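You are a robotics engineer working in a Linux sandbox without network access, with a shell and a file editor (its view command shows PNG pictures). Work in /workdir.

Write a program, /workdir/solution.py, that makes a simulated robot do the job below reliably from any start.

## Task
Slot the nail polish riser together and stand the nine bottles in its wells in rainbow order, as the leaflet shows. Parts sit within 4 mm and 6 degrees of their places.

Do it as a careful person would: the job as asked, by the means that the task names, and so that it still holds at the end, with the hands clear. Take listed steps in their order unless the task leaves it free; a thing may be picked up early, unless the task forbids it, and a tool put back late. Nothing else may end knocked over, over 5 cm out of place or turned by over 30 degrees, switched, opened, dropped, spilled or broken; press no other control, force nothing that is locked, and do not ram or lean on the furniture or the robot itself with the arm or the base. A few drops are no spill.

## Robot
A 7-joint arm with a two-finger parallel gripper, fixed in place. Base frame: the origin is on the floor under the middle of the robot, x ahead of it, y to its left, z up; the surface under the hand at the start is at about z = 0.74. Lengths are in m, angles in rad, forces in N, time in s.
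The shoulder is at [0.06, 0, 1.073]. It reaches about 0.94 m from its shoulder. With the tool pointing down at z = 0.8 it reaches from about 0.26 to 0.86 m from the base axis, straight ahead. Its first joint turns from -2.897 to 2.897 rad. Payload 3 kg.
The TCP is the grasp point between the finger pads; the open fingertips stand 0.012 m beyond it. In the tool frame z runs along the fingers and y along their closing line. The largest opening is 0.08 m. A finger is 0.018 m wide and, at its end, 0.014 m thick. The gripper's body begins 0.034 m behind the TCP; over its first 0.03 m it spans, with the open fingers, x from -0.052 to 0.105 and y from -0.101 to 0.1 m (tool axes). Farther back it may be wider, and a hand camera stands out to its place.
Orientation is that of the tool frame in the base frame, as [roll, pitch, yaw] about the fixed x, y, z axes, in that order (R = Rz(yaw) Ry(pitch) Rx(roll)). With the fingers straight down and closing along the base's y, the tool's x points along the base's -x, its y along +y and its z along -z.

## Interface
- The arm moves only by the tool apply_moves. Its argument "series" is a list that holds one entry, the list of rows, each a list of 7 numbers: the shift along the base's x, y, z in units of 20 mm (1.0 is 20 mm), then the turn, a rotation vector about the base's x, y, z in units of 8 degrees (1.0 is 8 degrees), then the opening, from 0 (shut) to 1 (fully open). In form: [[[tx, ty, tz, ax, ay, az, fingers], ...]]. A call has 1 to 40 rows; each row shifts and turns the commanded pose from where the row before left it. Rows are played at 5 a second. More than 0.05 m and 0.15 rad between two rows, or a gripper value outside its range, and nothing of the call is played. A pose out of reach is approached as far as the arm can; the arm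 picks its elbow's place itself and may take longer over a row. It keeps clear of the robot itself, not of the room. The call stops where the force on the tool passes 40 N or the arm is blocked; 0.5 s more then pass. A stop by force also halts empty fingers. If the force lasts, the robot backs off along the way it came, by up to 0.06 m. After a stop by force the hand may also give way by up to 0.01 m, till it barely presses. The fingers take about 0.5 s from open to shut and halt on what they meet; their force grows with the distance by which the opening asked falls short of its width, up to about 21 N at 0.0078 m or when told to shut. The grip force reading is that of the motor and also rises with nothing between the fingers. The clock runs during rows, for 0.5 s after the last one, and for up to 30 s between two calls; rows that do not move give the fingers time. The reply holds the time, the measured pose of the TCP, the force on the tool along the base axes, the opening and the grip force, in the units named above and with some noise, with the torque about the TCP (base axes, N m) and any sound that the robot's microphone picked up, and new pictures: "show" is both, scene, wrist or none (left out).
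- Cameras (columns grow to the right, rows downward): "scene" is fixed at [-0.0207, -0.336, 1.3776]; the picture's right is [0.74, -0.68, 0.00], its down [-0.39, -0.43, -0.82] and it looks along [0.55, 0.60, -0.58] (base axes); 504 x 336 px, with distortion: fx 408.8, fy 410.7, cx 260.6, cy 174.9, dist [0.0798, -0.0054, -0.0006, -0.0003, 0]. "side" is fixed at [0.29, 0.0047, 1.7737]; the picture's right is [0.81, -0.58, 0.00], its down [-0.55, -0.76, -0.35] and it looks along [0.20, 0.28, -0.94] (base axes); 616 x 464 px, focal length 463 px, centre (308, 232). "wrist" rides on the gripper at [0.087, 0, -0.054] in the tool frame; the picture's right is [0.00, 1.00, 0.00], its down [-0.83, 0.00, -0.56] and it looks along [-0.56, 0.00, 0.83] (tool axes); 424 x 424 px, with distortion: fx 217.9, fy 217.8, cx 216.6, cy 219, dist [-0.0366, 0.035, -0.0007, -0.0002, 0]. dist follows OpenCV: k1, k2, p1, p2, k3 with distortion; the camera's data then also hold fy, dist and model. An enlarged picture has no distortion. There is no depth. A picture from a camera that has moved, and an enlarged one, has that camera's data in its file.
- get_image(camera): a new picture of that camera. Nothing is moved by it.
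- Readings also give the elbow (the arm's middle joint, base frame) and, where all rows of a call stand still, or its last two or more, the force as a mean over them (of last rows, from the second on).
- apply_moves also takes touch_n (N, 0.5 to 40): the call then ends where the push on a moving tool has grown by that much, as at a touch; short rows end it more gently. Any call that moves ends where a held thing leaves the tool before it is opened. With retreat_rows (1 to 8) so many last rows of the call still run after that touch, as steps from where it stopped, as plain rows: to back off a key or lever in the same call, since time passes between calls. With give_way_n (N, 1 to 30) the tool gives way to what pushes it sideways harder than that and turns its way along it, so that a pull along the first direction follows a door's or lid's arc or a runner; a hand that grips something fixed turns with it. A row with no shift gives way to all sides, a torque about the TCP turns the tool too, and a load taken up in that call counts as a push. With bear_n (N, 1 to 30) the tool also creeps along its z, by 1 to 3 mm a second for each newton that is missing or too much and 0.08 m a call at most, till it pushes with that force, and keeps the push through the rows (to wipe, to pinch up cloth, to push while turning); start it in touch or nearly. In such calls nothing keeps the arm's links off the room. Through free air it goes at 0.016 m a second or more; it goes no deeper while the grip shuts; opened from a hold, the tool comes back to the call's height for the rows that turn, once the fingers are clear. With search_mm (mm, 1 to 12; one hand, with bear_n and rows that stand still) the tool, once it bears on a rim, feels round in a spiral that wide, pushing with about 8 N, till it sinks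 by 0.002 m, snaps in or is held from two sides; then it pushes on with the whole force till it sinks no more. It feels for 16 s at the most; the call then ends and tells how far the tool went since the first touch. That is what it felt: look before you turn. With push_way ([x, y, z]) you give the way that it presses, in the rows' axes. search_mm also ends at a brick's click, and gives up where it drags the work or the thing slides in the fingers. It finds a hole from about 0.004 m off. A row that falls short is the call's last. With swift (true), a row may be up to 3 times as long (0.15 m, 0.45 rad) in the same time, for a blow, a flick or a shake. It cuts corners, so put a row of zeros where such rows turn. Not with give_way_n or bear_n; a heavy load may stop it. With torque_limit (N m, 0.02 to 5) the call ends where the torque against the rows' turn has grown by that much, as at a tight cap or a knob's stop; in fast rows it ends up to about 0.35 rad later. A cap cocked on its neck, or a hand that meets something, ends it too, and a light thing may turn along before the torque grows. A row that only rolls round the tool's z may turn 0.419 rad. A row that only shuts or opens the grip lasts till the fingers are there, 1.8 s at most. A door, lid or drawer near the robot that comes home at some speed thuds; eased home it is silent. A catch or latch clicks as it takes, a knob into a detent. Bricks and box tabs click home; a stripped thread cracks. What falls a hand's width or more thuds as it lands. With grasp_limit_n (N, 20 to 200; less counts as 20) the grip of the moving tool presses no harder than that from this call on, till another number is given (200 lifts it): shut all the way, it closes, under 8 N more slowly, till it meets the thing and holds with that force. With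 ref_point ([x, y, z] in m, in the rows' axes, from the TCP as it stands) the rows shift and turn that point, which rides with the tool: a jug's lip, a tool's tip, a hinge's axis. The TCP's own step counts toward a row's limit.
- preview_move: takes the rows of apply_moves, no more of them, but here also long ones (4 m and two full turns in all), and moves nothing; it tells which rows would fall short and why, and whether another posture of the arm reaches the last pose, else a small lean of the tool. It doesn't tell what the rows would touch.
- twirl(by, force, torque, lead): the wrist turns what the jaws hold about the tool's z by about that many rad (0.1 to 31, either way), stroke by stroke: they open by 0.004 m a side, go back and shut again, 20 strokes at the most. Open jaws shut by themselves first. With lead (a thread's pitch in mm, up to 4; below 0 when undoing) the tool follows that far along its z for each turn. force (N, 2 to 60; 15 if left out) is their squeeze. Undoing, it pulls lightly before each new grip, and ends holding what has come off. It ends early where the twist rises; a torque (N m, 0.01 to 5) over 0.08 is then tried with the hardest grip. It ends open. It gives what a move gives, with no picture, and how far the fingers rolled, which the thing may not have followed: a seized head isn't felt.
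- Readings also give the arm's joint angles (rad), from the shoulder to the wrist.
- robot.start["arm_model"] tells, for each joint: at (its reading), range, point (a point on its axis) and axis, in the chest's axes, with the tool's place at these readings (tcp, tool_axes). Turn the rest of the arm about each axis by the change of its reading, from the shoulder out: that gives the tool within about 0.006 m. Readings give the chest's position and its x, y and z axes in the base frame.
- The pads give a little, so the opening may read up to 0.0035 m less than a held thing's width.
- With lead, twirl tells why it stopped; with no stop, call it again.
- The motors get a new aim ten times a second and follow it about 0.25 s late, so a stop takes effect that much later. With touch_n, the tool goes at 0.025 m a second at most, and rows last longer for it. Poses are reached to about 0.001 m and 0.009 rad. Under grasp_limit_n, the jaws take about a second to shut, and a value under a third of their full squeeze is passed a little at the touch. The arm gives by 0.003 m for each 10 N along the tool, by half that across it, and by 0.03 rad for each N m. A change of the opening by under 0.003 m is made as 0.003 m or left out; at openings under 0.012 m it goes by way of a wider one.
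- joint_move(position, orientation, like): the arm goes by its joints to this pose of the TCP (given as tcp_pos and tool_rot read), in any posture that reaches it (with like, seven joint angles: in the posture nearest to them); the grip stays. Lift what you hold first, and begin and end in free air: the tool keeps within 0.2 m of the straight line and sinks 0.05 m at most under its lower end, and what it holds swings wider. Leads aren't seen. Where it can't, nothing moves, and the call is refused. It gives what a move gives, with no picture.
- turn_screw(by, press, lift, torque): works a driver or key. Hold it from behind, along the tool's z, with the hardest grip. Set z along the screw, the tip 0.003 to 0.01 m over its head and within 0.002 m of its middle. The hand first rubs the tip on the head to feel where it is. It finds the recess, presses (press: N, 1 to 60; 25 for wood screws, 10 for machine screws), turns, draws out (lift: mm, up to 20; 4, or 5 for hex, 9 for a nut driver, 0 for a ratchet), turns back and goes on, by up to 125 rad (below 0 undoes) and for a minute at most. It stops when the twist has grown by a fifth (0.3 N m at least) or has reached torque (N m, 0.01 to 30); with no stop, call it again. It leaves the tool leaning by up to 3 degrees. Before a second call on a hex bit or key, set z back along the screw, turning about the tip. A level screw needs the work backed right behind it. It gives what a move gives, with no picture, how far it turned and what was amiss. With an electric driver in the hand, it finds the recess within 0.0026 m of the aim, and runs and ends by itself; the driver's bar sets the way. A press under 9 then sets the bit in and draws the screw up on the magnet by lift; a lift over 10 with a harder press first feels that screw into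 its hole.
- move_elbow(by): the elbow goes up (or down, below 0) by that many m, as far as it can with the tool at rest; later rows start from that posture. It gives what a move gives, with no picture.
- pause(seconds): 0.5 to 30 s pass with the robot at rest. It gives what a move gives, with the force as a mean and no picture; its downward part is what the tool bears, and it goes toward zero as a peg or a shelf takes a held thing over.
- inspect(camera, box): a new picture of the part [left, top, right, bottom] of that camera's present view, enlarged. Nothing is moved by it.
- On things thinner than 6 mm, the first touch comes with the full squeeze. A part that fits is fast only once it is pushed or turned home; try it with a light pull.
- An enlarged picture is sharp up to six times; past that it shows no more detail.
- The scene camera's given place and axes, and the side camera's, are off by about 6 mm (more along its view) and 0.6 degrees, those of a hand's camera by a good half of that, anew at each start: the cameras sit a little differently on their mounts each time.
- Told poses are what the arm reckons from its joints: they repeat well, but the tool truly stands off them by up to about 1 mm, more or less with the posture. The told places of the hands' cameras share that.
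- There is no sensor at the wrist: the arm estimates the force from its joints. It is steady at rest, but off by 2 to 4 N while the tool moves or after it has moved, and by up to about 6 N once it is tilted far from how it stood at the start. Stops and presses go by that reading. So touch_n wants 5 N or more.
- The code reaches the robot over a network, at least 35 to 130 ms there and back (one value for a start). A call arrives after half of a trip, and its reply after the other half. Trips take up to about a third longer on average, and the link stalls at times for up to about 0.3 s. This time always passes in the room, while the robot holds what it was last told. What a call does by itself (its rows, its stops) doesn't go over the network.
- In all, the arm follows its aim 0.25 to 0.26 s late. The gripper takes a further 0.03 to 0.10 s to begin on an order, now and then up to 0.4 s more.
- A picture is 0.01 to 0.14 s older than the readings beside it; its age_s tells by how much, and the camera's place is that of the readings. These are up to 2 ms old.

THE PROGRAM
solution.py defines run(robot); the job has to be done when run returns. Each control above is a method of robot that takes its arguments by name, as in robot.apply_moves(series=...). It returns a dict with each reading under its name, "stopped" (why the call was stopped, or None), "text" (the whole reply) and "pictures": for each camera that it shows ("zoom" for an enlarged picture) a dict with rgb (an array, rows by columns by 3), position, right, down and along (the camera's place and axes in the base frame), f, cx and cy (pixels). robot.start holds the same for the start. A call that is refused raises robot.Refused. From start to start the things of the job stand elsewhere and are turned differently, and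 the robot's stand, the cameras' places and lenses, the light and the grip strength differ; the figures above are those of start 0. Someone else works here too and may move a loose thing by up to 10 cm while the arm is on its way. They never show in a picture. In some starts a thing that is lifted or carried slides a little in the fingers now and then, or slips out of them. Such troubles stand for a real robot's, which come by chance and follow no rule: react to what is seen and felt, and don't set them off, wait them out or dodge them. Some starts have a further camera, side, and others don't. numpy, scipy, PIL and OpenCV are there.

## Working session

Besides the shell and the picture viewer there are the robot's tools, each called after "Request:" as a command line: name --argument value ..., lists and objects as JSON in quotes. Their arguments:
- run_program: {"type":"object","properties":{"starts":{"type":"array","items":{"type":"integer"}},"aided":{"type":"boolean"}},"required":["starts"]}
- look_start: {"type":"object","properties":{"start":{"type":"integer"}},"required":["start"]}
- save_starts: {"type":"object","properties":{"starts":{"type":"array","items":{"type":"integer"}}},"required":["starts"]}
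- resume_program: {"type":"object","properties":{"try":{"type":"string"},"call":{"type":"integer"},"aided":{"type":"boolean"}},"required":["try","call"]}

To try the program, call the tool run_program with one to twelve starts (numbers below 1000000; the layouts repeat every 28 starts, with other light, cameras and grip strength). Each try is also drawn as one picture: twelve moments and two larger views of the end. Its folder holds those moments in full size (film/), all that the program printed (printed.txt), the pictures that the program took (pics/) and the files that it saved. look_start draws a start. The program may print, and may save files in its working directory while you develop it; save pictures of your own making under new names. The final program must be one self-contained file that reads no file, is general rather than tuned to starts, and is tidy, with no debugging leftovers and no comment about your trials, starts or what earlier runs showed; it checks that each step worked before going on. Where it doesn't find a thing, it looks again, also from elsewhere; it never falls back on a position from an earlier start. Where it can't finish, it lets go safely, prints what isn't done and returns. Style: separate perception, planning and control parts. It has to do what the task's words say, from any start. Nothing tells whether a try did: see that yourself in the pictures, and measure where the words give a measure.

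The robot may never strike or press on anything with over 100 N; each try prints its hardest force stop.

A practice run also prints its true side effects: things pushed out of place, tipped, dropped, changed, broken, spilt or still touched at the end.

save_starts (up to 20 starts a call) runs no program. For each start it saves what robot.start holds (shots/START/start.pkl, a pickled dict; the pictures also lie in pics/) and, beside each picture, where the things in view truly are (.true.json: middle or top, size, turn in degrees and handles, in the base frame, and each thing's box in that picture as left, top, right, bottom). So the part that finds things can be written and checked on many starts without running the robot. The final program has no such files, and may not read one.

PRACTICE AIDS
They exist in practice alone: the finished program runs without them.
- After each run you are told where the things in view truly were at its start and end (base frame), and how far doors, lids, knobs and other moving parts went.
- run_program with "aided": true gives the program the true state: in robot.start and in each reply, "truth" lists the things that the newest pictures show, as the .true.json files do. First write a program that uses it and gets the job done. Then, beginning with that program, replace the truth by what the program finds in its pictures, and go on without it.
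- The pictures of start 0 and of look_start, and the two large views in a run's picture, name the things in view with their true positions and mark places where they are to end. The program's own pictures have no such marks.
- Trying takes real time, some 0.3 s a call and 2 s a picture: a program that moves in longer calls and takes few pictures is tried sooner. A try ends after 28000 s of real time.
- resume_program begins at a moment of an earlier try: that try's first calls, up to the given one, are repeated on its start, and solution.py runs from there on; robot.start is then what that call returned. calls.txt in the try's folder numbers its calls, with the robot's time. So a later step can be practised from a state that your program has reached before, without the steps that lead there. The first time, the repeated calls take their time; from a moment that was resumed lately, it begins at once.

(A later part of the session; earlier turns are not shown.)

```bash
cd /workdir && cat src/20_views.py src/25_fit.py
```

```text
# ======================================================================================
# Perception
# ======================================================================================

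def ramp(values, low, high):
    """0 at `low`, 1 at `high`, linear between and level beyond."""
    return np.clip((values - low) / (high - low), 0, 1).astype(np.float32)


def sample(image, pixels, outside=0.0):
    """The image's values at these (column, row) positions, interpolated."""
    flat = np.asarray(pixels, np.float32).reshape(-1, 2)
    padded = np.zeros((-(-len(flat) // 1024) * 1024 + 1024, 2), np.float32)
    padded[:len(flat)] = flat
    values = cv2.remap(image, padded.reshape(-1, 1024, 2), None, cv2.INTER_LINEAR,
                       borderMode=cv2.BORDER_CONSTANT, borderValue=(outside,) * 4)
    return values.reshape(len(padded), -1)[:len(flat)].reshape(pixels.shape[:-1] + image.shape[2:])


def camera_pose(picture):
    return frame_of(picture["position"], picture["right"], picture["down"], picture["along"])


@dataclass
class Camera:
    """What has been learnt of a camera: its true place against its told one, and how the grey felt looks to it."""
    mount: np.ndarray = field(default_factory=pose_of)
    grey: np.ndarray = field(default_factory=lambda: np.full(3, 110, np.float32))


class View:
    """A picture with its camera, and with the hand and its load where the camera rides on the hand."""

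    def __init__(self, picture, camera=None, tool=None, opening=OPEN, load=None):
        rgb = np.asarray(picture["rgb"])
        self.f, self.centre = picture["f"], np.array([picture["cx"], picture["cy"]])
        self.size = np.array(rgb.shape[1::-1])
        if picture.get("dist") is not None:
            lens = np.array([[self.f, 0, self.centre[0]], [0, picture.get("fy", self.f), self.centre[1]], [0, 0, 1]])
            pinhole = np.array([[self.f, 0, self.centre[0]], [0, self.f, self.centre[1]], [0, 0, 1]])
            rgb = cv2.undistort(rgb, lens, np.asarray(picture["dist"], float), None, pinhole)
        self.rgb = rgb
        self.image = cv2.GaussianBlur(rgb.astype(np.float32), (0, 0), 0.6)
        self.told = camera_pose(picture)
        self.camera, self.tool = camera or Camera(), tool
        self.free = np.ones(rgb.shape[:2], np.float32)
        self.clear = self.free
        if tool is not None:
            hand = hand_solids(round(opening / MM))
            self.free = 1 - self.cover([moved(tool, solid.corners) for solid in hand[:7]], 2 * MM)
            carried = [] if load is None else [moved(load.pose, solid.corners) for solid in load.shape.solids]
            self.clear = self.free * (1 - self.cover(carried, 2 * MM))
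        self.cache = {}

    @property
    def pose(self):
        return self.told @ self.camera.mount

    @property
    def eye(self):
        return self.pose[:3, 3]

    def project(self, points):
        """Pixel positions of points; those behind the camera come out far off the picture."""
        local = moved(inverse(self.pose), points)
        pixels = self.f * local[..., :2] / np.maximum(local[..., 2:], 1e-3) + self.centre
        return np.where(local[..., 2:] > 1e-3, np.clip(pixels, -2e4, 2e4), -2e4)

    def cover(self, hulls, margin):
        """A mask of the pixels that convex bodies with these corners take up."""
        mask = np.zeros(self.rgb.shape[:2], np.uint8)
        for corners in hulls:
            grown = corners + margin * unit(corners - corners.mean(0))
            if (moved(inverse(self.pose), grown)[:, 2] > 2e-3).all():
                cv2.fillConvexPoly(mask, cv2.convexHull(np.round(self.project(grown)).astype(np.int32)), 1)
        return mask.astype(np.float32)


class Grid:
    """A level raster over part of the table, for pictures redrawn as seen from straight above."""

    def __init__(self, frame, xs, ys, cell):
        self.frame, self.cell = frame, cell
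        self.xs, self.ys = np.arange(*xs, cell), np.arange(*ys, cell)

    def points(self, z):
        xs, ys = np.meshgrid(self.xs, self.ys)
        points = moved(self.frame, np.stack([xs, ys, np.zeros_like(xs)], -1))
        points[..., 2] = z
        return points

    def redraw(self, view, image, z):
        """The image on the level z, and a mask of the cells that it shows with the raster's area behind them."""
        pixels = view.project(self.points(z))
        eye, stretch = moved(inverse(self.frame), view.eye), (view.eye[2] - TABLE_Z) / max(view.eye[2] - z, MM)
        within = [np.abs(e + (ticks - e) * stretch - ticks.mean()) <= np.ptp(ticks) / 2
                  for e, ticks in zip(eye, (self.xs, self.ys))]
        shown = (sample(view.clear, pixels) > 0.99) & np.outer(within[1], within[0])
        return sample(image, pixels), shown.astype(np.float32)

    def blend(self, views, image_of, z):
        """The mean of the views' images on the level z, and a mask of the cells that any of them shows."""
        images, masks = zip(*(self.redraw(view, image_of(view), z) for view in views))
        count = sum(masks)
        return sum(image * mask for image, mask in zip(images, masks)) / np.maximum(count, 1), np.minimum(count, 1)

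    def pose(self, row, column, z, yaw):
        pose = self.frame @ flat_pose(self.xs[column], self.ys[row], 0, yaw)
        pose[2, 3] = z
        return pose

    def gather(self, image, offsets, yaw):
        """For each cell, the image at these offsets from it, turned by `yaw`: one layer for each offset."""
        steps = np.round(moved(flat_pose(0, 0, 0, yaw), offsets)[:, :2] / self.cell).astype(int)
        pad = np.abs(steps).max()
        padded = np.pad(image, pad)
        height, width = image.shape
        return [padded[pad + dy:pad + dy + height, pad + dx:pad + dx + width] for dx, dy in steps]


DIRECTIONS = 8


def edge_distances(view):
    """For each of several directions, every pixel's distance from an edge of the picture that faces that way."""
    if "edges" not in view.cache:
        smooth = cv2.GaussianBlur(view.image, (0, 0), 0.8)
        gain = 160 / (cv2.GaussianBlur(smooth.mean(-1), (0, 0), 3) + 40)
        slopes = np.stack([cv2.Sobel(smooth, cv2.CV_32F, *order) * gain[..., None] for order in ((1, 0), (0, 1))])
        channel = (slopes ** 2).sum(0).argmax(-1)
        dx, dy = np.take_along_axis(slopes, channel[None, ..., None], -1)[..., 0]
        edges = cv2.Canny(dx.astype(np.int16), dy.astype(np.int16), 20, 36, L2gradient=True) > 0
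        facing = np.arctan2(dy, dx)
        layers = []
        for direction in np.arange(DIRECTIONS) * np.pi / DIRECTIONS:
            chosen = edges & (np.cos(2 * (facing - direction)) > np.cos(2 * np.pi / DIRECTIONS))
            layers.append(cv2.distanceTransform((~chosen).astype(np.uint8), cv2.DIST_L2, 3))
        view.cache["edges"] = np.minimum(np.stack(layers), 255).astype(np.uint8)
    return view.cache["edges"]


def in_sight(view, points, things, margin):
    """Which points no thing hides from the view."""
    seen = np.ones(len(points), bool)
    for thing in things if len(points) else ():
        rays, offset = unit(points - view.eye), thing.middle - view.eye
        if np.linalg.norm(np.cross(rays, offset), axis=1).min() < thing.shape.radius + 2 * MM:
            back = inverse(thing.pose)
            for solid in thing.shape.solids:
                seen &= ~solid.blocks(moved(back, view.eye), moved(back, points), margin)
    return seen


class Outline:
    """The samples of a thing's edges that a view should show, with their places and normals in the picture."""

    def __init__(self, view, thing, others, held=False):
        edges = thing.shape.edges if tilt_of(thing.pose) < 50 * DEG else thing.shape.all_edges
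        rotation = thing.pose[:3, :3]
        points = moved(thing.pose, edges[:, POINT])
        toward = (view.eye - points) @ rotation
        face, flank = ((edges[:, side] * toward).sum(1) > 0 for side in (FACE, FLANK))
        keep = (face != flank) | (face & flank & (edges[:, CREASE] > 0))
        self.possible = max(keep.sum(), 1)
        pixels = view.project(points)
        keep &= (sample(view.free if held else view.clear, pixels) > 0.99)
        keep &= ((pixels > 4) & (pixels < view.size - 5)).all(1)
        keep[keep] = in_sight(view, points[keep], [thing], -0.7 * MM) & in_sight(view, points[keep], others, 1 * MM)
        edges, points, self.pixels = edges[keep], points[keep], pixels[keep]
        self.view, self.local, self.bright = view, edges[:, POINT], edges[:, BRIGHT] > 0
        self.scale = view.f / np.linalg.norm(points - view.eye, axis=1)
        self.tangents = unit(view.project(points + 1e-4 * edges[:, TANGENT] @ rotation.T) - self.pixels)
        self.normals = self.tangents[:, ::-1] * (1, -1)
        onto_face = edges[:, FACE] * (edges[:, FACE] * edges[:, FLANK]).sum(1, keepdims=True) - edges[:, FLANK]
        side = ((view.project(points + 1e-4 * onto_face @ rotation.T) - self.pixels) * self.normals).sum(1)
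        self.normals *= np.where(side < 0, -1, 1)[:, None]
        self.slack = 0.6 + 0.3 * MM * self.scale

    def __len__(self):
        return len(self.local)

    def nearness(self, poses, blur):
        """For each pose of the thing, how many of the samples then lie near a like edge of the picture."""
        stride = max(1, len(self) // 120)
        local = self.local[::stride]
        pixels = np.round(self.view.project(local @ poses[:, :3, :3].transpose(0, 2, 1) + poses[:, None, :3, 3]))
        columns, rows = np.moveaxis(np.clip(pixels, 0, self.view.size - 1).astype(int), -1, 0)
        facing = np.round(yaw_of(self.normals[::stride].T) / np.pi * DIRECTIONS).astype(int) % DIRECTIONS
        gaps = edge_distances(self.view)[facing, rows, columns]
        return np.maximum(0, 1 - gaps / (1.5 + blur * self.scale[::stride])).sum(1) * stride

    def measure(self):
        """Finds the steps in the picture across each sample: how far off they lie and how distinct they are."""
        offsets = np.arange(-9, 10) * np.maximum(self.slack, 1)[:, None] * 0.7
        along = np.array([-1.4, 0, 1.4])[:, None, None, None] * self.tangents[:, None]
        profiles = sample(self.view.image, self.pixels[:, None] + offsets[..., None] * self.normals[:, None] + along)
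        profiles = profiles.mean(0)
        slopes = gaussian_filter1d(profiles, 1.0, axis=1, order=1) / 0.7
        strength = np.sqrt((slopes ** 2).mean(-1)) * 160 / (profiles.mean((1, 2))[:, None] + 40)
        strength *= ~self.bright[:, None] | (slopes.sum(-1) > 0)
        before, at, after = strength[:, :-2], strength[:, 1:-1], strength[:, 2:]
        peak = (at > before) & (at >= after)
        between = 0.5 * (after - before) / np.maximum(2 * at - before - after, 1e-6)
        self.steps = offsets[:, 1:-1] + peak * between * (offsets[:, 1:2] - offsets[:, :1])
        self.strength = peak * at
        return self

    def misses(self, pose, tolerance):
        """With the thing at `pose`: each sample's way to its best step (in units of its slack), and its weight."""
        shifts = self.shifts(pose)
        gaps = (self.steps - shifts[:, None]) / self.slack[:, None]
        weights = ramp(self.strength, 1.2, 4) * np.exp(-0.5 * (gaps / tolerance) ** 2)
        best = (weights * np.minimum(self.strength, 25) ** 0.5).argmax(1)[:, None]
        return np.take_along_axis(gaps, best, 1)[:, 0], np.take_along_axis(weights, best, 1)[:, 0]

    def shifts(self, pose):
        return ((self.view.project(moved(pose, self.local)) - self.pixels) * self.normals).sum(1)


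@dataclass
class Fit:
    """A pose fitted to pictures: the share of the edges in sight that `match`, the share `shown`, and their `count`."""
    pose: np.ndarray
    match: float = 0.0
    shown: float = 0.0
    count: int = 0


def outlines_of(thing, views, others, held=False):
    others = [other for other in others if other.name != thing.name]
    return [outline for view in views if len(outline := Outline(view, thing, others, held)) >= 8]


def settle(unknowns, outlines, pose_for, tolerances):
    """Least squares over the unknowns, each with a prior of 0 +- 1, that bring the outlines onto their steps."""
    def shifts(values):
        pose = pose_for(values)
        return np.concatenate([outline.shifts(pose) / outline.slack for outline in outlines])

    here = shifts(unknowns)
    rates = np.column_stack([(shifts(unknowns + 1e-3 * step) - here) / 1e-3 for step in np.eye(len(unknowns))])
    for tolerance in tolerances:
        pose = pose_for(unknowns)
        gaps, weights = np.hstack([outline.misses(pose, tolerance) for outline in outlines])
        weighted = rates.T * weights / 2
        unknowns = unknowns + np.linalg.solve(weighted @ rates + np.eye(len(unknowns)), weighted @ gaps - unknowns)
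    return unknowns


def fit(thing, views, others, spread, frame=None, held=False):
    """Fits a thing to the views' edges. `spread`: its doubt along (mm) and about (degrees) the axes of `frame`."""
    frame = flat_pose(*thing.middle, yaw_of(thing.pose[:3, 0])) if frame is None else frame
    spread = np.asarray(spread, float) * np.repeat([MM, DEG], 3)
    relative = inverse(frame) @ thing.pose

    def pose_for(values):
        steps = np.atleast_2d(values) * spread
        poses = np.tile(np.eye(4), (len(steps), 1, 1))
        poses[:, :3, :3], poses[:, :3, 3] = Rotation.from_rotvec(steps[:, 3:]).as_matrix(), steps[:, :3]
        return (frame @ poses @ relative).reshape(np.shape(values)[:-1] + (4, 4))

    def refined(values):
        for tolerances in ((2.0, 1.5, 1.5, 1.0), (1.0, 0.8, 0.8)):
            outlines = [outline.measure() for outline in outlines_of(thing.at(pose_for(values)), views, others, held)]
            if not outlines:
                return Fit(thing.pose)
            values = settle(values, outlines, pose_for, tolerances)
        weights = np.concatenate([outline.misses(pose_for(values), 1.0)[1] for outline in outlines])
        shown = max(len(outline) / outline.possible for outline in outlines)
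        return Fit(pose_for(values), weights.mean(), shown, len(weights))

    random = np.random.default_rng(0)
    sway = np.linalg.norm(spread[:3]) + thing.shape.radius * np.linalg.norm(spread[3:])
    swarm, width = np.zeros((1, 6)), 1.0
    while width * sway > 1 * MM and (outlines := outlines_of(thing.at(pose_for(swarm[0])), views, others, held)):
        count = 1500 if width == 1 else 500
        swarm = np.vstack([swarm, swarm[random.integers(len(swarm), size=count)] + width * random.normal(size=(count, 6))])
        scores = sum(outline.nearness(pose_for(swarm), 0.3 * width * sway) for outline in outlines)
        scores = scores / sum(map(len, outlines)) - 0.003 * (swarm ** 2).sum(1)
        swarm, width = swarm[np.argsort(-scores)[:25]], width * 0.55
    near, far = refined(np.zeros(6)), refined(swarm[0])
    return far if far.match > near.match + 0.01 else near


def calibrate(thing, views, others):
    """The camera's true place on the hand against its told one, from views of one thing taken from all sides."""
    seen = [fit(thing, [view], others, (6, 6, 4, 1.5, 1.5, 2)) for view in views]
    pairs = [(view, one) for view, one in zip(views, seen) if one.match > 0.55 and one.shown > 0.5]
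    if len(pairs) < 4:
        return None
    outlines = [outlines_of(thing.at(one.pose), [view], others)[0].measure() for view, one in pairs]
    aims = [outline.misses(one.pose, 0.8) for outline, (_, one) in zip(outlines, pairs)]
    spread = np.array([4 * MM] * 3 + [0.4 * DEG] * 3 + [10 * MM] * 3 + [3 * DEG] * 3)

    def residuals(values):
        mount, change = (pose_of(*part) for part in (values * spread).reshape(2, 2, 3))
        rows = [values]
        for outline, (gaps, weights) in zip(outlines, aims):
            view = outline.view
            pose = view.pose @ inverse(view.told @ mount) @ thing.pose @ change
            rows.append((outline.shifts(pose) / outline.slack - gaps) * np.sqrt(weights / 2))
        return np.concatenate(rows)

    result = least_squares(residuals, np.zeros(12), loss="soft_l1")
    if np.sqrt(np.mean(result.fun[12:] ** 2)) > 0.8:
        return None
    return pose_of(*(result.x[:6] * spread[:6]).reshape(2, 3))
```

```bash
cd /workdir && cat src/30_find.py src/35_world.py
```

```text
# Against the grey felt: each polish's hue, how far a hue may differ from it (degrees), and its chroma.
PAINTS = {"red": (0, 15, 0.4), "orange": (19, 11, 0.55), "yellow": (48, 11, 0.55), "green": (118, 40, 0.2),
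          "teal": (181, 25, 0.25), "blue": (231, 22, 0.36), "purple": (275, 24, 0.28), "pink": (329, 19, 0.28)}


def warmth(image):
    """How much redder than blue each pixel is: high for wood, near zero for felt."""
    return (image[..., 0] - image[..., 2]) / (image.sum(-1) + 30)


def tint(view, name):
    """How far each pixel looks like a polish, "white" plastic, a white "ridge" or a "hollow" in wood: 0 to 1."""
    def surroundings(image, operation, span):
        size = int(span * view.f / (view.eye[2] - TABLE_Z)) | 1
        return np.maximum(cv2.morphologyEx(image, operation, np.ones((size, size), np.uint8)), 0.01)

    if name not in view.cache:
        hue, saturation, value = cv2.split(cv2.cvtColor(view.image / view.camera.grey, cv2.COLOR_RGB2HSV))
        chroma = saturation * value
        woody = ramp(np.abs(hue - 33), 30, 15) * ramp(saturation, 0.08, 0.18)
        if name == "white":
            likeness = ramp(value, 1.05, 1.35) * ramp(chroma, 0.32, 0.22) * (1 - woody)
        elif name == "ridge":
            likeness = tint(view, "white") * ramp(value / surroundings(value, cv2.MORPH_OPEN, 20 * MM), 1.1, 1.3)
        elif name == "hollow":
            likeness = woody * ramp(value / surroundings(value, cv2.MORPH_CLOSE, 45 * MM), 0.86, 0.68)
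        elif name == "black":
            likeness = ramp(value, 0.78, 0.52) * ramp(chroma, 0.18, 0.11)
        else:
            middle, width, vivid = PAINTS[name]
            likeness = ramp(np.abs((hue - middle + 180) % 360 - 180), width, 0.55 * width)
            likeness *= ramp(chroma, 0.6 * vivid, vivid)
        view.cache[name] = likeness
    return view.cache[name]


def find_felt(views):
    """The felt board, as the grey rectangle with wood around it: its pose, +y away from the robot, and a score."""
    grid = Grid(np.eye(4), (-0.8, 1.5), (-1.4, 1.4), 10 * MM)
    warm, shown = grid.blend(views, lambda view: cv2.GaussianBlur(warmth(view.image), (0, 0), 1.0), TABLE_Z + 4 * MM)
    rim = FELT.edges[::2]
    inner, outer = rim[:, POINT] - 15 * MM * rim[:, FLANK], rim[:, POINT] + 15 * MM * rim[:, FLANK]
    near = np.linalg.norm(grid.points(0)[..., :2], axis=-1) < 1.0
    best = (-1, None)
    for yaw in np.arange(0, 180, 1.5) * DEG:
        layers = zip(*(grid.gather(image, offsets, yaw) for image in (warm, shown) for offsets in (inner, outer)))
        score = near * sum(np.clip((wood - felt) / 0.06, -1, 1) * a * b for felt, wood, a, b in layers) / len(rim)
        if score.max() > best[0]:
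            best = (score.max(), grid.pose(*np.unravel_index(score.argmax(), score.shape), TABLE_Z, yaw))
    score, pose = best
    return (pose if pose[:2, 1] @ pose[:2, 3] > 0 else pose @ flat_pose(0, 0, 0, np.pi)), score


def felt_grey(views, felt):
    """The felt's colour in these views: that of its pixels which are neither wood nor polish."""
    grid = Grid(felt, (-0.42, 0.42), (-0.15, 0.15), 5 * MM)
    colours = np.vstack([image[shown > 0] for image, shown in (grid.redraw(v, v.image, FELT_Z) for v in views)])
    warm = warmth(colours)
    return np.median(colours[np.abs(warm - np.percentile(warm, 30)) < 0.01], axis=0).astype(np.float32)


def table_grid(felt, cell=3 * MM):
    return Grid(felt, TABLE_X, TABLE_Y, cell)


def find_cloth(views, felt):
    """The cloth, as a block round the red area that is too large for a bottle; None if there is none."""
    grid = table_grid(felt, 6 * MM)
    red = grid.blend(views, lambda view: tint(view, "red"), TABLE_Z + 30 * MM)[0] > 0.4
    red = cv2.morphologyEx(cv2.dilate(red.astype(np.uint8), None), cv2.MORPH_OPEN, np.ones((12, 12), np.uint8))
    rows, columns = np.nonzero(red)
    if not len(rows):
        return None
    xs, ys = (ticks[[found.min(), found.max()]] / MM for ticks, found in ((grid.xs, columns), (grid.ys, rows)))
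    return Thing("cloth", Shape([box(xs, ys, (0, 70), 12)]), felt)


@dataclass
class Pattern:
    """How a part that rests in a certain way is spotted: a tint, and points (mm) with and without it."""
    tint: str
    marked: list
    plain: list
    rest: np.ndarray = field(default_factory=pose_of)
    turn: float = np.pi


def spots(xs, ys, zs):
    return list(itertools.product(xs, ys, zs))


def standing_panel():
    tops = [(y + dy, z + dz) for y, z in zip(STEP_Y / MM, TREAD_Z / MM) for dy, dz in ((-17, 0), (-3, 15), (3, 15), (17, 0))]
    return Pattern("ridge", [(0, y, z) for y, z in tops], [(x, y, z) for x in (-13, 13) for y, z in tops],
                   shifted(resting(PANEL, 0, 0), UP * HOLDER_FLOOR), 2 * np.pi)


def fallen_panel(about_x, about_y, end_up=0):
    tops = [(y + dy, z + dz) for y, z in zip(STEP_Y / MM, TREAD_Z / MM) for dy, dz in ((-17, 0), (0, 15), (17, 0))]
    inside = [(y, z - 6) for y, z in tops] + [(y, 6) for y in range(-68, 69, 34)] + [(68, 30), (68, 55)]
    outside = [(y, z + 9) for y, z in tops] + [(y, -9) for y in range(-68, 69, 34)] + [(84, 20), (84, 60), (-84, 12)]
    return Pattern("white", [(0, y, z) for y, z in inside], [(0, y, z) for y, z in outside],
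                   resting(PANEL, about_x, about_y, end_up), 2 * np.pi)


def shelf_pattern(about_x, about_y):
    wells, z = spots((-68, -52, -8, 8, 52, 68), (-8, 8), [16]), 16
    if abs(about_x) > 90:
        wells, z = [], 0
    return Pattern("hollow", wells + spots((-105, 105), (-4, 0, 4), [z]),
                   spots((-88, -30, 30, 88), (-14, 0, 14), [z]) + spots((-105, 105), (-16, 16), [z]),
                   resting(SHELF, about_x, about_y), 2 * np.pi if about_y or about_x % 180 else np.pi)


# How each shape usually rests, and how else it may have come to rest after a fall.
PATTERNS = {
    BASE: [Pattern("hollow", spots((-105, 105), range(-66, 67, 22), [16]),
                   spots((-116, -93, 93, 116), range(-66, 67, 33), [16]) + spots((-105, 105), (-82, 82), [16]))],
    SHELF: [shelf_pattern(0, 0)],
    PANEL: [standing_panel(), fallen_panel(0, -90), fallen_panel(0, 90)],
}
ODD_PATTERNS = {
    BASE: [],
    SHELF: [shelf_pattern(*turns) for turns in ((180, 0), (0, 11), (0, 22), (0, 33), (25, 0), (55, 0), (85, 0),
                                                (25, 15), (-25, 15), (180, 11), (180, 22))],
    PANEL: [fallen_panel(0, side * lean, end_up) for side in (-1, 1)
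            for lean, end_up in ((20, 0), (45, 0), (70, 0), (110, 0), (90, -22), (90, 22), (60, -22), (60, 22))],
}


def scan(views, grid, pattern, level, count, taken=()):
    """The poses on this level, outside the things `taken`, at which the pattern shows best; with their scores."""
    points = moved(pattern.rest, np.array(pattern.marked + pattern.plain) * MM)
    weights = np.repeat([1 / len(pattern.marked), -1 / len(pattern.plain)], [len(pattern.marked), len(pattern.plain)])
    heights = np.round(points[:, 2] / (4 * MM)) * 4 * MM
    layers = {z: grid.blend(views, lambda view: tint(view, pattern.tint), level + z)[0] for z in set(heights)}
    yaws = np.arange(0, pattern.turn, 3 * DEG)
    scores = np.array([sum(float(weight) * layer for z, image in layers.items() for weight, layer in
                           zip(weights[heights == z], grid.gather(image, points[heights == z], yaw))) for yaw in yaws])
    best, found = scores.max(0), []
    promising = best > 0.15
    best[promising] *= room_at(grid.points(level + heights.mean())[promising], taken) > 9 * MM
    for _ in range(count):
        row, column = np.unravel_index(best.argmax(), best.shape)
        found.append((best[row, column], grid.pose(row, column, level, yaws[scores[:, row, column].argmax()]) @ pattern.rest))
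        cv2.circle(best, (int(column), int(row)), int(20 * MM / grid.cell), -1, -1)
    return [(score, pose) for score, pose in found if score > 0.15]


def overlaps(thing, others):
    """Whether the thing would take up room that another one has."""
    return any(gap_between(thing, other) < -3.5 * MM for other in others if other.name != thing.name)


def find_parts(shape, views, felt, others, count, levels=(FELT_Z - 2 * MM,), odd=False):
    """The poses of up to `count` parts of this shape that aren't among the other things; if `odd`, of fallen ones."""
    def is_new(pose, things):
        return not any(thing.shape is shape and distance(thing.pose, pose) < 15 * MM for thing in things)

    patterns, tries, least, spread = ((ODD_PATTERNS, 3, 0.3, (5, 5, 7, 10, 10, 4)) if odd else
                                      (PATTERNS, 10, 0.5, (3, 3, 4, 3, 3, 3)))
    candidates, found = [], []
    for pattern, level in itertools.product(patterns[shape], levels):
        for score, pose in scan(views, table_grid(felt), pattern, level, tries, others if odd else ()):
            if score > least and is_new(pose, others):
                result = fit(Thing("part", shape, pose), views, others, spread)
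                if result.match > shape.match and result.shown > 0.3:
                    candidates.append((score * result.match, result.pose))
    for _, pose in sorted(candidates, key=lambda candidate: -candidate[0]):
        part = Thing("part %d" % len(found), shape, pose)
        if len(found) < count and is_new(pose, others + found) and not overlaps(part, others + found):
            found.append(part)
    return [part.pose for part in found]


def holder_under(panels):
    """The pose of the holder, if these two panels stand in it; else None."""
    first, second = panels
    offset = inverse(first) @ second
    if np.abs(np.abs(offset[:3, 3]) - (48 * MM, 0, 0)).max() > 10 * MM or max(tilt_of(first), tilt_of(second)) > 8 * DEG:
        return None
    middle = moved(first, (offset[0, 3] / 2, 10 * MM, 0))
    return flat_pose(middle[0], middle[1], FELT_Z, yaw_of(first[:3, 0]))


def bottle_colours(bottle, views, others):
    """How well the views show the bottle's polish where its body would be, and white where its cap would be."""
    others = [other for other in others if other.name != bottle.name]
    seen = []
    for name, local, screens in ((bottle.name, BODY_POINTS, [CAP]), ("white", CAP_POINTS, [CAP_DOT, BOTTLE.solids[0]])):
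        points, values = moved(bottle.pose, local), [[0.3]]
        for view in views:
            eye, pixels = moved(inverse(bottle.pose), view.eye), view.project(points)
            clear = (sample(view.clear, pixels) > 0.99) & in_sight(view, points, others, 1 * MM)
            for screen in screens:
                clear &= ~screen.blocks(eye, local, 1 * MM)
            values.append(sample(tint(view, name), pixels[clear]))
        seen.append(np.concatenate(values).mean())
    return seen


def bottle_attitudes(middle, level):
    """The ways a bottle can lean or lie with the middle of its body over this point."""
    for tilt, out in itertools.product(np.array([20, 42, 65, 90]) * DEG, spokes(24)):
        axis = out * np.sin(tilt) + UP * np.cos(tilt)
        foot = middle - 18 * MM * axis
        yield axis_pose((foot[0], foot[1], level + BOTTLE_RADIUS * np.sin(tilt)), axis)


def bottle_credit(bottle, match, views, others):
    """How sure it is that this bottle is where a fit with this match has put it."""
    body, cap = bottle_colours(bottle, views, others)
    return match * ramp(body, 0.15, 0.5) * ramp(cap, 0.3, 0.65)


def find_bottle(colour, views, felt, others, levels=(FELT_Z - 3 * MM,)):
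    """The pose of the bottle of this colour, or None."""
    others = [other for other in others if other.name != colour]
    disc = [(*point[:2], 18) for point in np.vstack([spokes(8) * 11, spokes(4) * 5])]
    pattern = Pattern(colour, disc, [(*point[:2], 18) for point in spokes(12) * 34], turn=DEG)
    places = [pose for level in levels for _, pose in scan(views, table_grid(felt), pattern, level, 10, others)]
    guesses = itertools.chain([(places, 4)], ((bottle_attitudes(place[:3, 3], place[2, 3]), 9) for place in places[:6]))
    best = (0.45, None)
    for poses, sway in guesses:
        rated = [(np.prod(bottle_colours(Thing(colour, BOTTLE, pose), views, [])), pose) for pose in poses]
        for rating, pose in sorted(rated, key=lambda entry: -entry[0])[:3]:
            if rating > 0.1 and best[0] < 0.6:
                result = fit(Thing(colour, BOTTLE, pose), views, others, (4, 4, 4, sway, sway, sway))
                bottle = Thing(colour, BOTTLE, result.pose)
                credit = bottle_credit(bottle, result.match, views, others)
                if credit > best[0] and not overlaps(bottle, others):
                    best = (credit, result.pose)
        if best[0] >= 0.6:
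            break
    return best[1]


@dataclass(eq=False)
class Place:
    """Where a part belongs, in the frame of the riser's base, and how deep it goes in there."""
    name: str
    shape: Shape
    pose: np.ndarray
    depth: float

    def takes(self, part):
        return part.shape is self.shape and (self.shape is not BOTTLE or part.name == self.name)


def leaflet_places():
    """The places in the leaflet's order: panels, shelves, then the bottles row by row from the top."""
    floor = BOARD - SLOT_DEPTH
    places = [Place(side + " panel", PANEL, pose_of((x, 0, floor)), SLOT_DEPTH)
              for side, x in (("left", -SLOT_X), ("right", SLOT_X))]
    places += [Place(level + " shelf", SHELF, pose_of((0, y, floor + z)), TAB_HEIGHT)
               for level, y, z in zip(("bottom", "middle", "top"), STEP_Y, TREAD_Z)]
    places += [Place(colour, BOTTLE, pose_of((x, y, floor + z + BOARD - WELL_DEPTH)), WELL_DEPTH)
               for row, y, z in zip(RAINBOW, STEP_Y[::-1], TREAD_Z[::-1]) for colour, x in zip(row, WELL_X)]
    return places


PLACES = leaflet_places()


class World:
    """What is believed about the table and everything on it, and how pictures keep that up to date."""

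    def __init__(self, felt):
        self.set_felt(felt)
        self.base = Thing("base", BASE, felt, lost=True)
        self.parts = [Thing("panel %d" % i, PANEL, felt, lost=True) for i in (1, 2)]
        self.parts += [Thing("shelf %d" % i, SHELF, felt, lost=True) for i in (1, 2, 3)]
        self.parts += [Thing(colour, BOTTLE, felt, lost=True) for colour in COLOURS]
        self.clutter = {}
        self.held, self.hold = None, None      # the part in the hand, and its pose in the tool frame

    def set_felt(self, felt):
        """Sets the felt's pose, and with it the floor of the work and the leaflet that leans behind it."""
        self.felt = felt
        self.floor = [Thing("felt", FELT, felt), Thing("table", Shape([box((-2e3, 2e3), (-2e3, 2e3), (-99, 0), 2e3)]), felt)]
        self.leaflet = Thing("leaflet", Shape([box((-450, 450), (0, 200), (0, 330), 500)]),
                             felt @ pose_of((0, FELT_HALF[1] + 10 * MM, 0), (-25 * DEG, 0, 0)))

    def things(self, without=()):
        """Everything on the table whose place is known, but for what the hand holds."""
        return [thing for thing in [self.base] + self.parts + list(self.clutter.values())
                if not thing.lost and thing is not self.held and thing not in without]

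    def load(self, tool):
        """The held part as it is with the hand at this pose, or None."""
        return self.held and self.held.at(tool @ self.hold)

    def missing(self):
        return [thing for thing in [self.base] + self.parts if thing.lost]

    def occupant(self, place):
        """The part that sits in this place, or None."""
        for part in self.things():
            if place.takes(part):
                shift, turn = mismatch(part.shape, inverse(self.base.pose) @ part.pose, place.pose)
                if shift < 4 * MM and turn < 6 * DEG:
                    return part
        return None

    def riser(self):
        """The base and the parts that sit in their places on it."""
        return [self.base] + [part for part in map(self.occupant, PLACES) if part]

    def loose(self):
        riser = self.riser()
        return [part for part in self.things(without=riser) if part in self.parts]

    def carriers(self, place):
        """The parts that a part rests on in this place."""
        below = {PANEL: [], SHELF: PLACES[:2], BOTTLE: [other for other in PLACES[2:5] if other.pose[1, 3] == place.pose[1, 3]]}
        return [(other, part) for other in below[place.shape] if (part := self.occupant(other))]

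    def seat(self, place):
        """The pose that a part gets in this place, going by the parts that carry it."""
        nominal = self.base.pose @ place.pose
        seats = [aligned(part.shape, part.pose, nominal) @ inverse(other.pose) for other, part in self.carriers(place)]
        if len(seats) != 2:
            return seats[0] @ place.pose if seats else nominal
        left, right = (moved(seat @ place.pose, (x, 0, TAB_HEIGHT / 2)) for seat, x in zip(seats, (-SLOT_X, SLOT_X)))
        across, up = unit(right - left), nominal[:3, 2]
        return frame_of((left + right) / 2 - up * TAB_HEIGHT / 2, across, np.cross(up, across), up)

    def take(self, part, tool, grip):
        """Notes that the hand has closed on a part, which the pads centre between them."""
        self.held, self.hold = part, inverse(grip)
        self.hold[[0, 2], 3] = (inverse(tool) @ aligned(part.shape, part.pose, tool @ self.hold))[[0, 2], 3]

    def measure(self, part, views, spread, doubt=0.05):
        """Fits a part near where it is believed to be. Returns whether it is there; None if it is out of sight."""
        others = self.things(without=[part])
        result = fit(part, views, others, spread)
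        if result.count < 25:
            return None
        there = result.match > part.shape.match - doubt
        if there and part.shape is BOTTLE:
            there = bottle_colours(part.at(result.pose), views, others)[0] > 0.2
        if there:
            part.pose = result.pose
        return bool(there)

    def measure_hold(self, view):
        """Fits the held part in the hand, where it may have slid or swung. Returns whether it is there."""
        def attempt(slide, spread):
            guess = self.load(shifted(view.tool, -UP * slide * MM))
            return fit(guess, [view], self.things(), spread, view.tool, held=True)

        results = [attempt(0, (1.5, 0.4, 1, 0.5, 1.5, 0.5))]
        if results[0].match < 0.8:
            results += [attempt(slide, (4, 0.5, 4, 0.7, 6, 0.7)) for slide in (0, 7, 14, 21)]
        if max(result.match for result in results) < 0.7:
            results.append(attempt(8, (12, 1, 12, 2, 25, 2)))
        best = max(results, key=lambda result: result.match * (result.count > 40))
        if best.match > 0.6:
            self.held.pose, self.hold = best.pose, inverse(view.tool) @ best.pose
        return best.match > 0.6

    def measure_riser(self, views, spread):
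        """As `measure`, for the base and everything that sits on it, as one."""
        members = self.riser()
        riser = joined("riser", members)
        result = fit(riser, views, self.things(without=members), spread)
        if result.count < 25:
            return None
        if result.match > riser.shape.match:
            self.carry_along(members, result.pose)
        return bool(result.match > riser.shape.match)

    @staticmethod
    def carry_along(members, pose):
        change = pose @ inverse(members[0].pose)
        for member in members:
            member.pose = change @ member.pose

    def review(self, view):
        """Marks as lost every loose part that this view ought to show well, and doesn't."""
        for part in self.loose():
            outline = Outline(view, part, self.things(without=[part]))
            if len(outline) > 0.5 * outline.possible and outline.scale.mean() > 0.6 / MM:
                pose = part.pose
                part.lost = self.measure(part, [view], (1.5, 1.5, 1, 0.5, 0.5, 0.5)) is False
                part.pose = pose

    def recheck(self, views):
        """Measures every part anew in these views, and marks as lost those that are no longer there."""
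        if not self.base.lost and self.measure_riser(views, (4, 4, 1, 1, 1, 2)) is False:
            self.base.lost = True
        for part in self.things(without=self.riser()[1:] if self.base.lost else ()):
            if part in self.parts and self.measure(part, views, (3, 3, 2, 2, 2, 2)) is False:
                part.lost = True

    def find_base(self, views):
        """Looks for the base, bare or with what had been fitted to it."""
        members = self.riser()
        others = self.things(without=members)
        if len(members) == 1:
            poses = find_parts(BASE, views, self.felt, others, 1)
        else:
            riser = joined("riser", members)
            shifts = sorted(itertools.product(np.arange(-90, 91, 30) * MM, repeat=2), key=np.linalg.norm)
            fits = (fit(riser.at(shifted(riser.pose, (*shift, 0))), views[-2:], others, (12, 12, 2, 1, 1, 8)) for shift in shifts)
            poses = itertools.islice((result.pose for result in fits if result.match > 0.62 and result.count > 100), 1)
        for pose in poses:
            away = flat_pose(0, 0, 0, yaw_of(pose[:3, 3]) - np.pi / 2)
            self.carry_along(members, aligned(BASE, pose, away) if len(members) == 1 else pose)
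            self.base.lost = False

    def find_first_base(self, views):
        """Looks for the base in one view at a time, as views don't agree before their camera is calibrated."""
        for view in views:
            if self.base.lost:
                self.find_base([view])

    def find_surroundings(self, views):
        self.set_felt(fit(self.floor[0], views, [self.base], (8, 8, 0, 0, 0, 1.2)).pose)
        if cloth := find_cloth(views, self.felt):
            self.clutter["cloth"] = cloth

    def find_in_places(self, views):
        """Looks for lost parts that have dropped into a place of the riser or onto its rim."""
        for place, rim in itertools.product(PLACES, (False, True)):
            pose = shifted(self.seat(place), UP * place.depth * rim)
            for part in self.missing():
                guess = part.at(pose)
                if part.shape is place.shape and not overlaps(guess, self.things()):
                    if self.measure(guess, views, (2, 2, 3, 3, 3, 2), doubt=0) and not overlaps(guess, self.things()):
                        part.pose, part.lost = guess.pose, False

    def find(self, views, thorough=False):
        """Looks for the lost things in these views; if `thorough`, also for fallen ones and on top of the riser."""
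        if self.base.lost:
            self.find_base(views)
        if thorough and not self.base.lost:
            self.find_in_places(views)
        levels = [FELT_Z - 2 * MM] + [FELT_Z + z for z in (BOARD, *(TREAD_Z + 22 * MM)) if thorough]
        for odd, shape in itertools.product((False, True)[:1 + thorough], (SHELF, PANEL)):
            wanted = [part for part in self.missing() if part.shape is shape]
            others = self.things(without=self.clutter.values())
            poses = find_parts(shape, views, self.felt, others, len(wanted), levels[:3] if odd else levels, odd) if wanted else []
            for part, pose in zip(wanted, poses):
                part.pose, part.lost = pose, False
            if shape is PANEL and len(poses) == 2 and (holder := holder_under(poses)) is not None:
                self.clutter["holder"] = Thing("holder", HOLDER, holder)
        for bottle in self.missing():
            pose = find_bottle(bottle.name, views, self.felt, self.things(), levels) if bottle.shape is BOTTLE else None
            if pose is not None:
                bottle.pose, bottle.lost = pose, False
```

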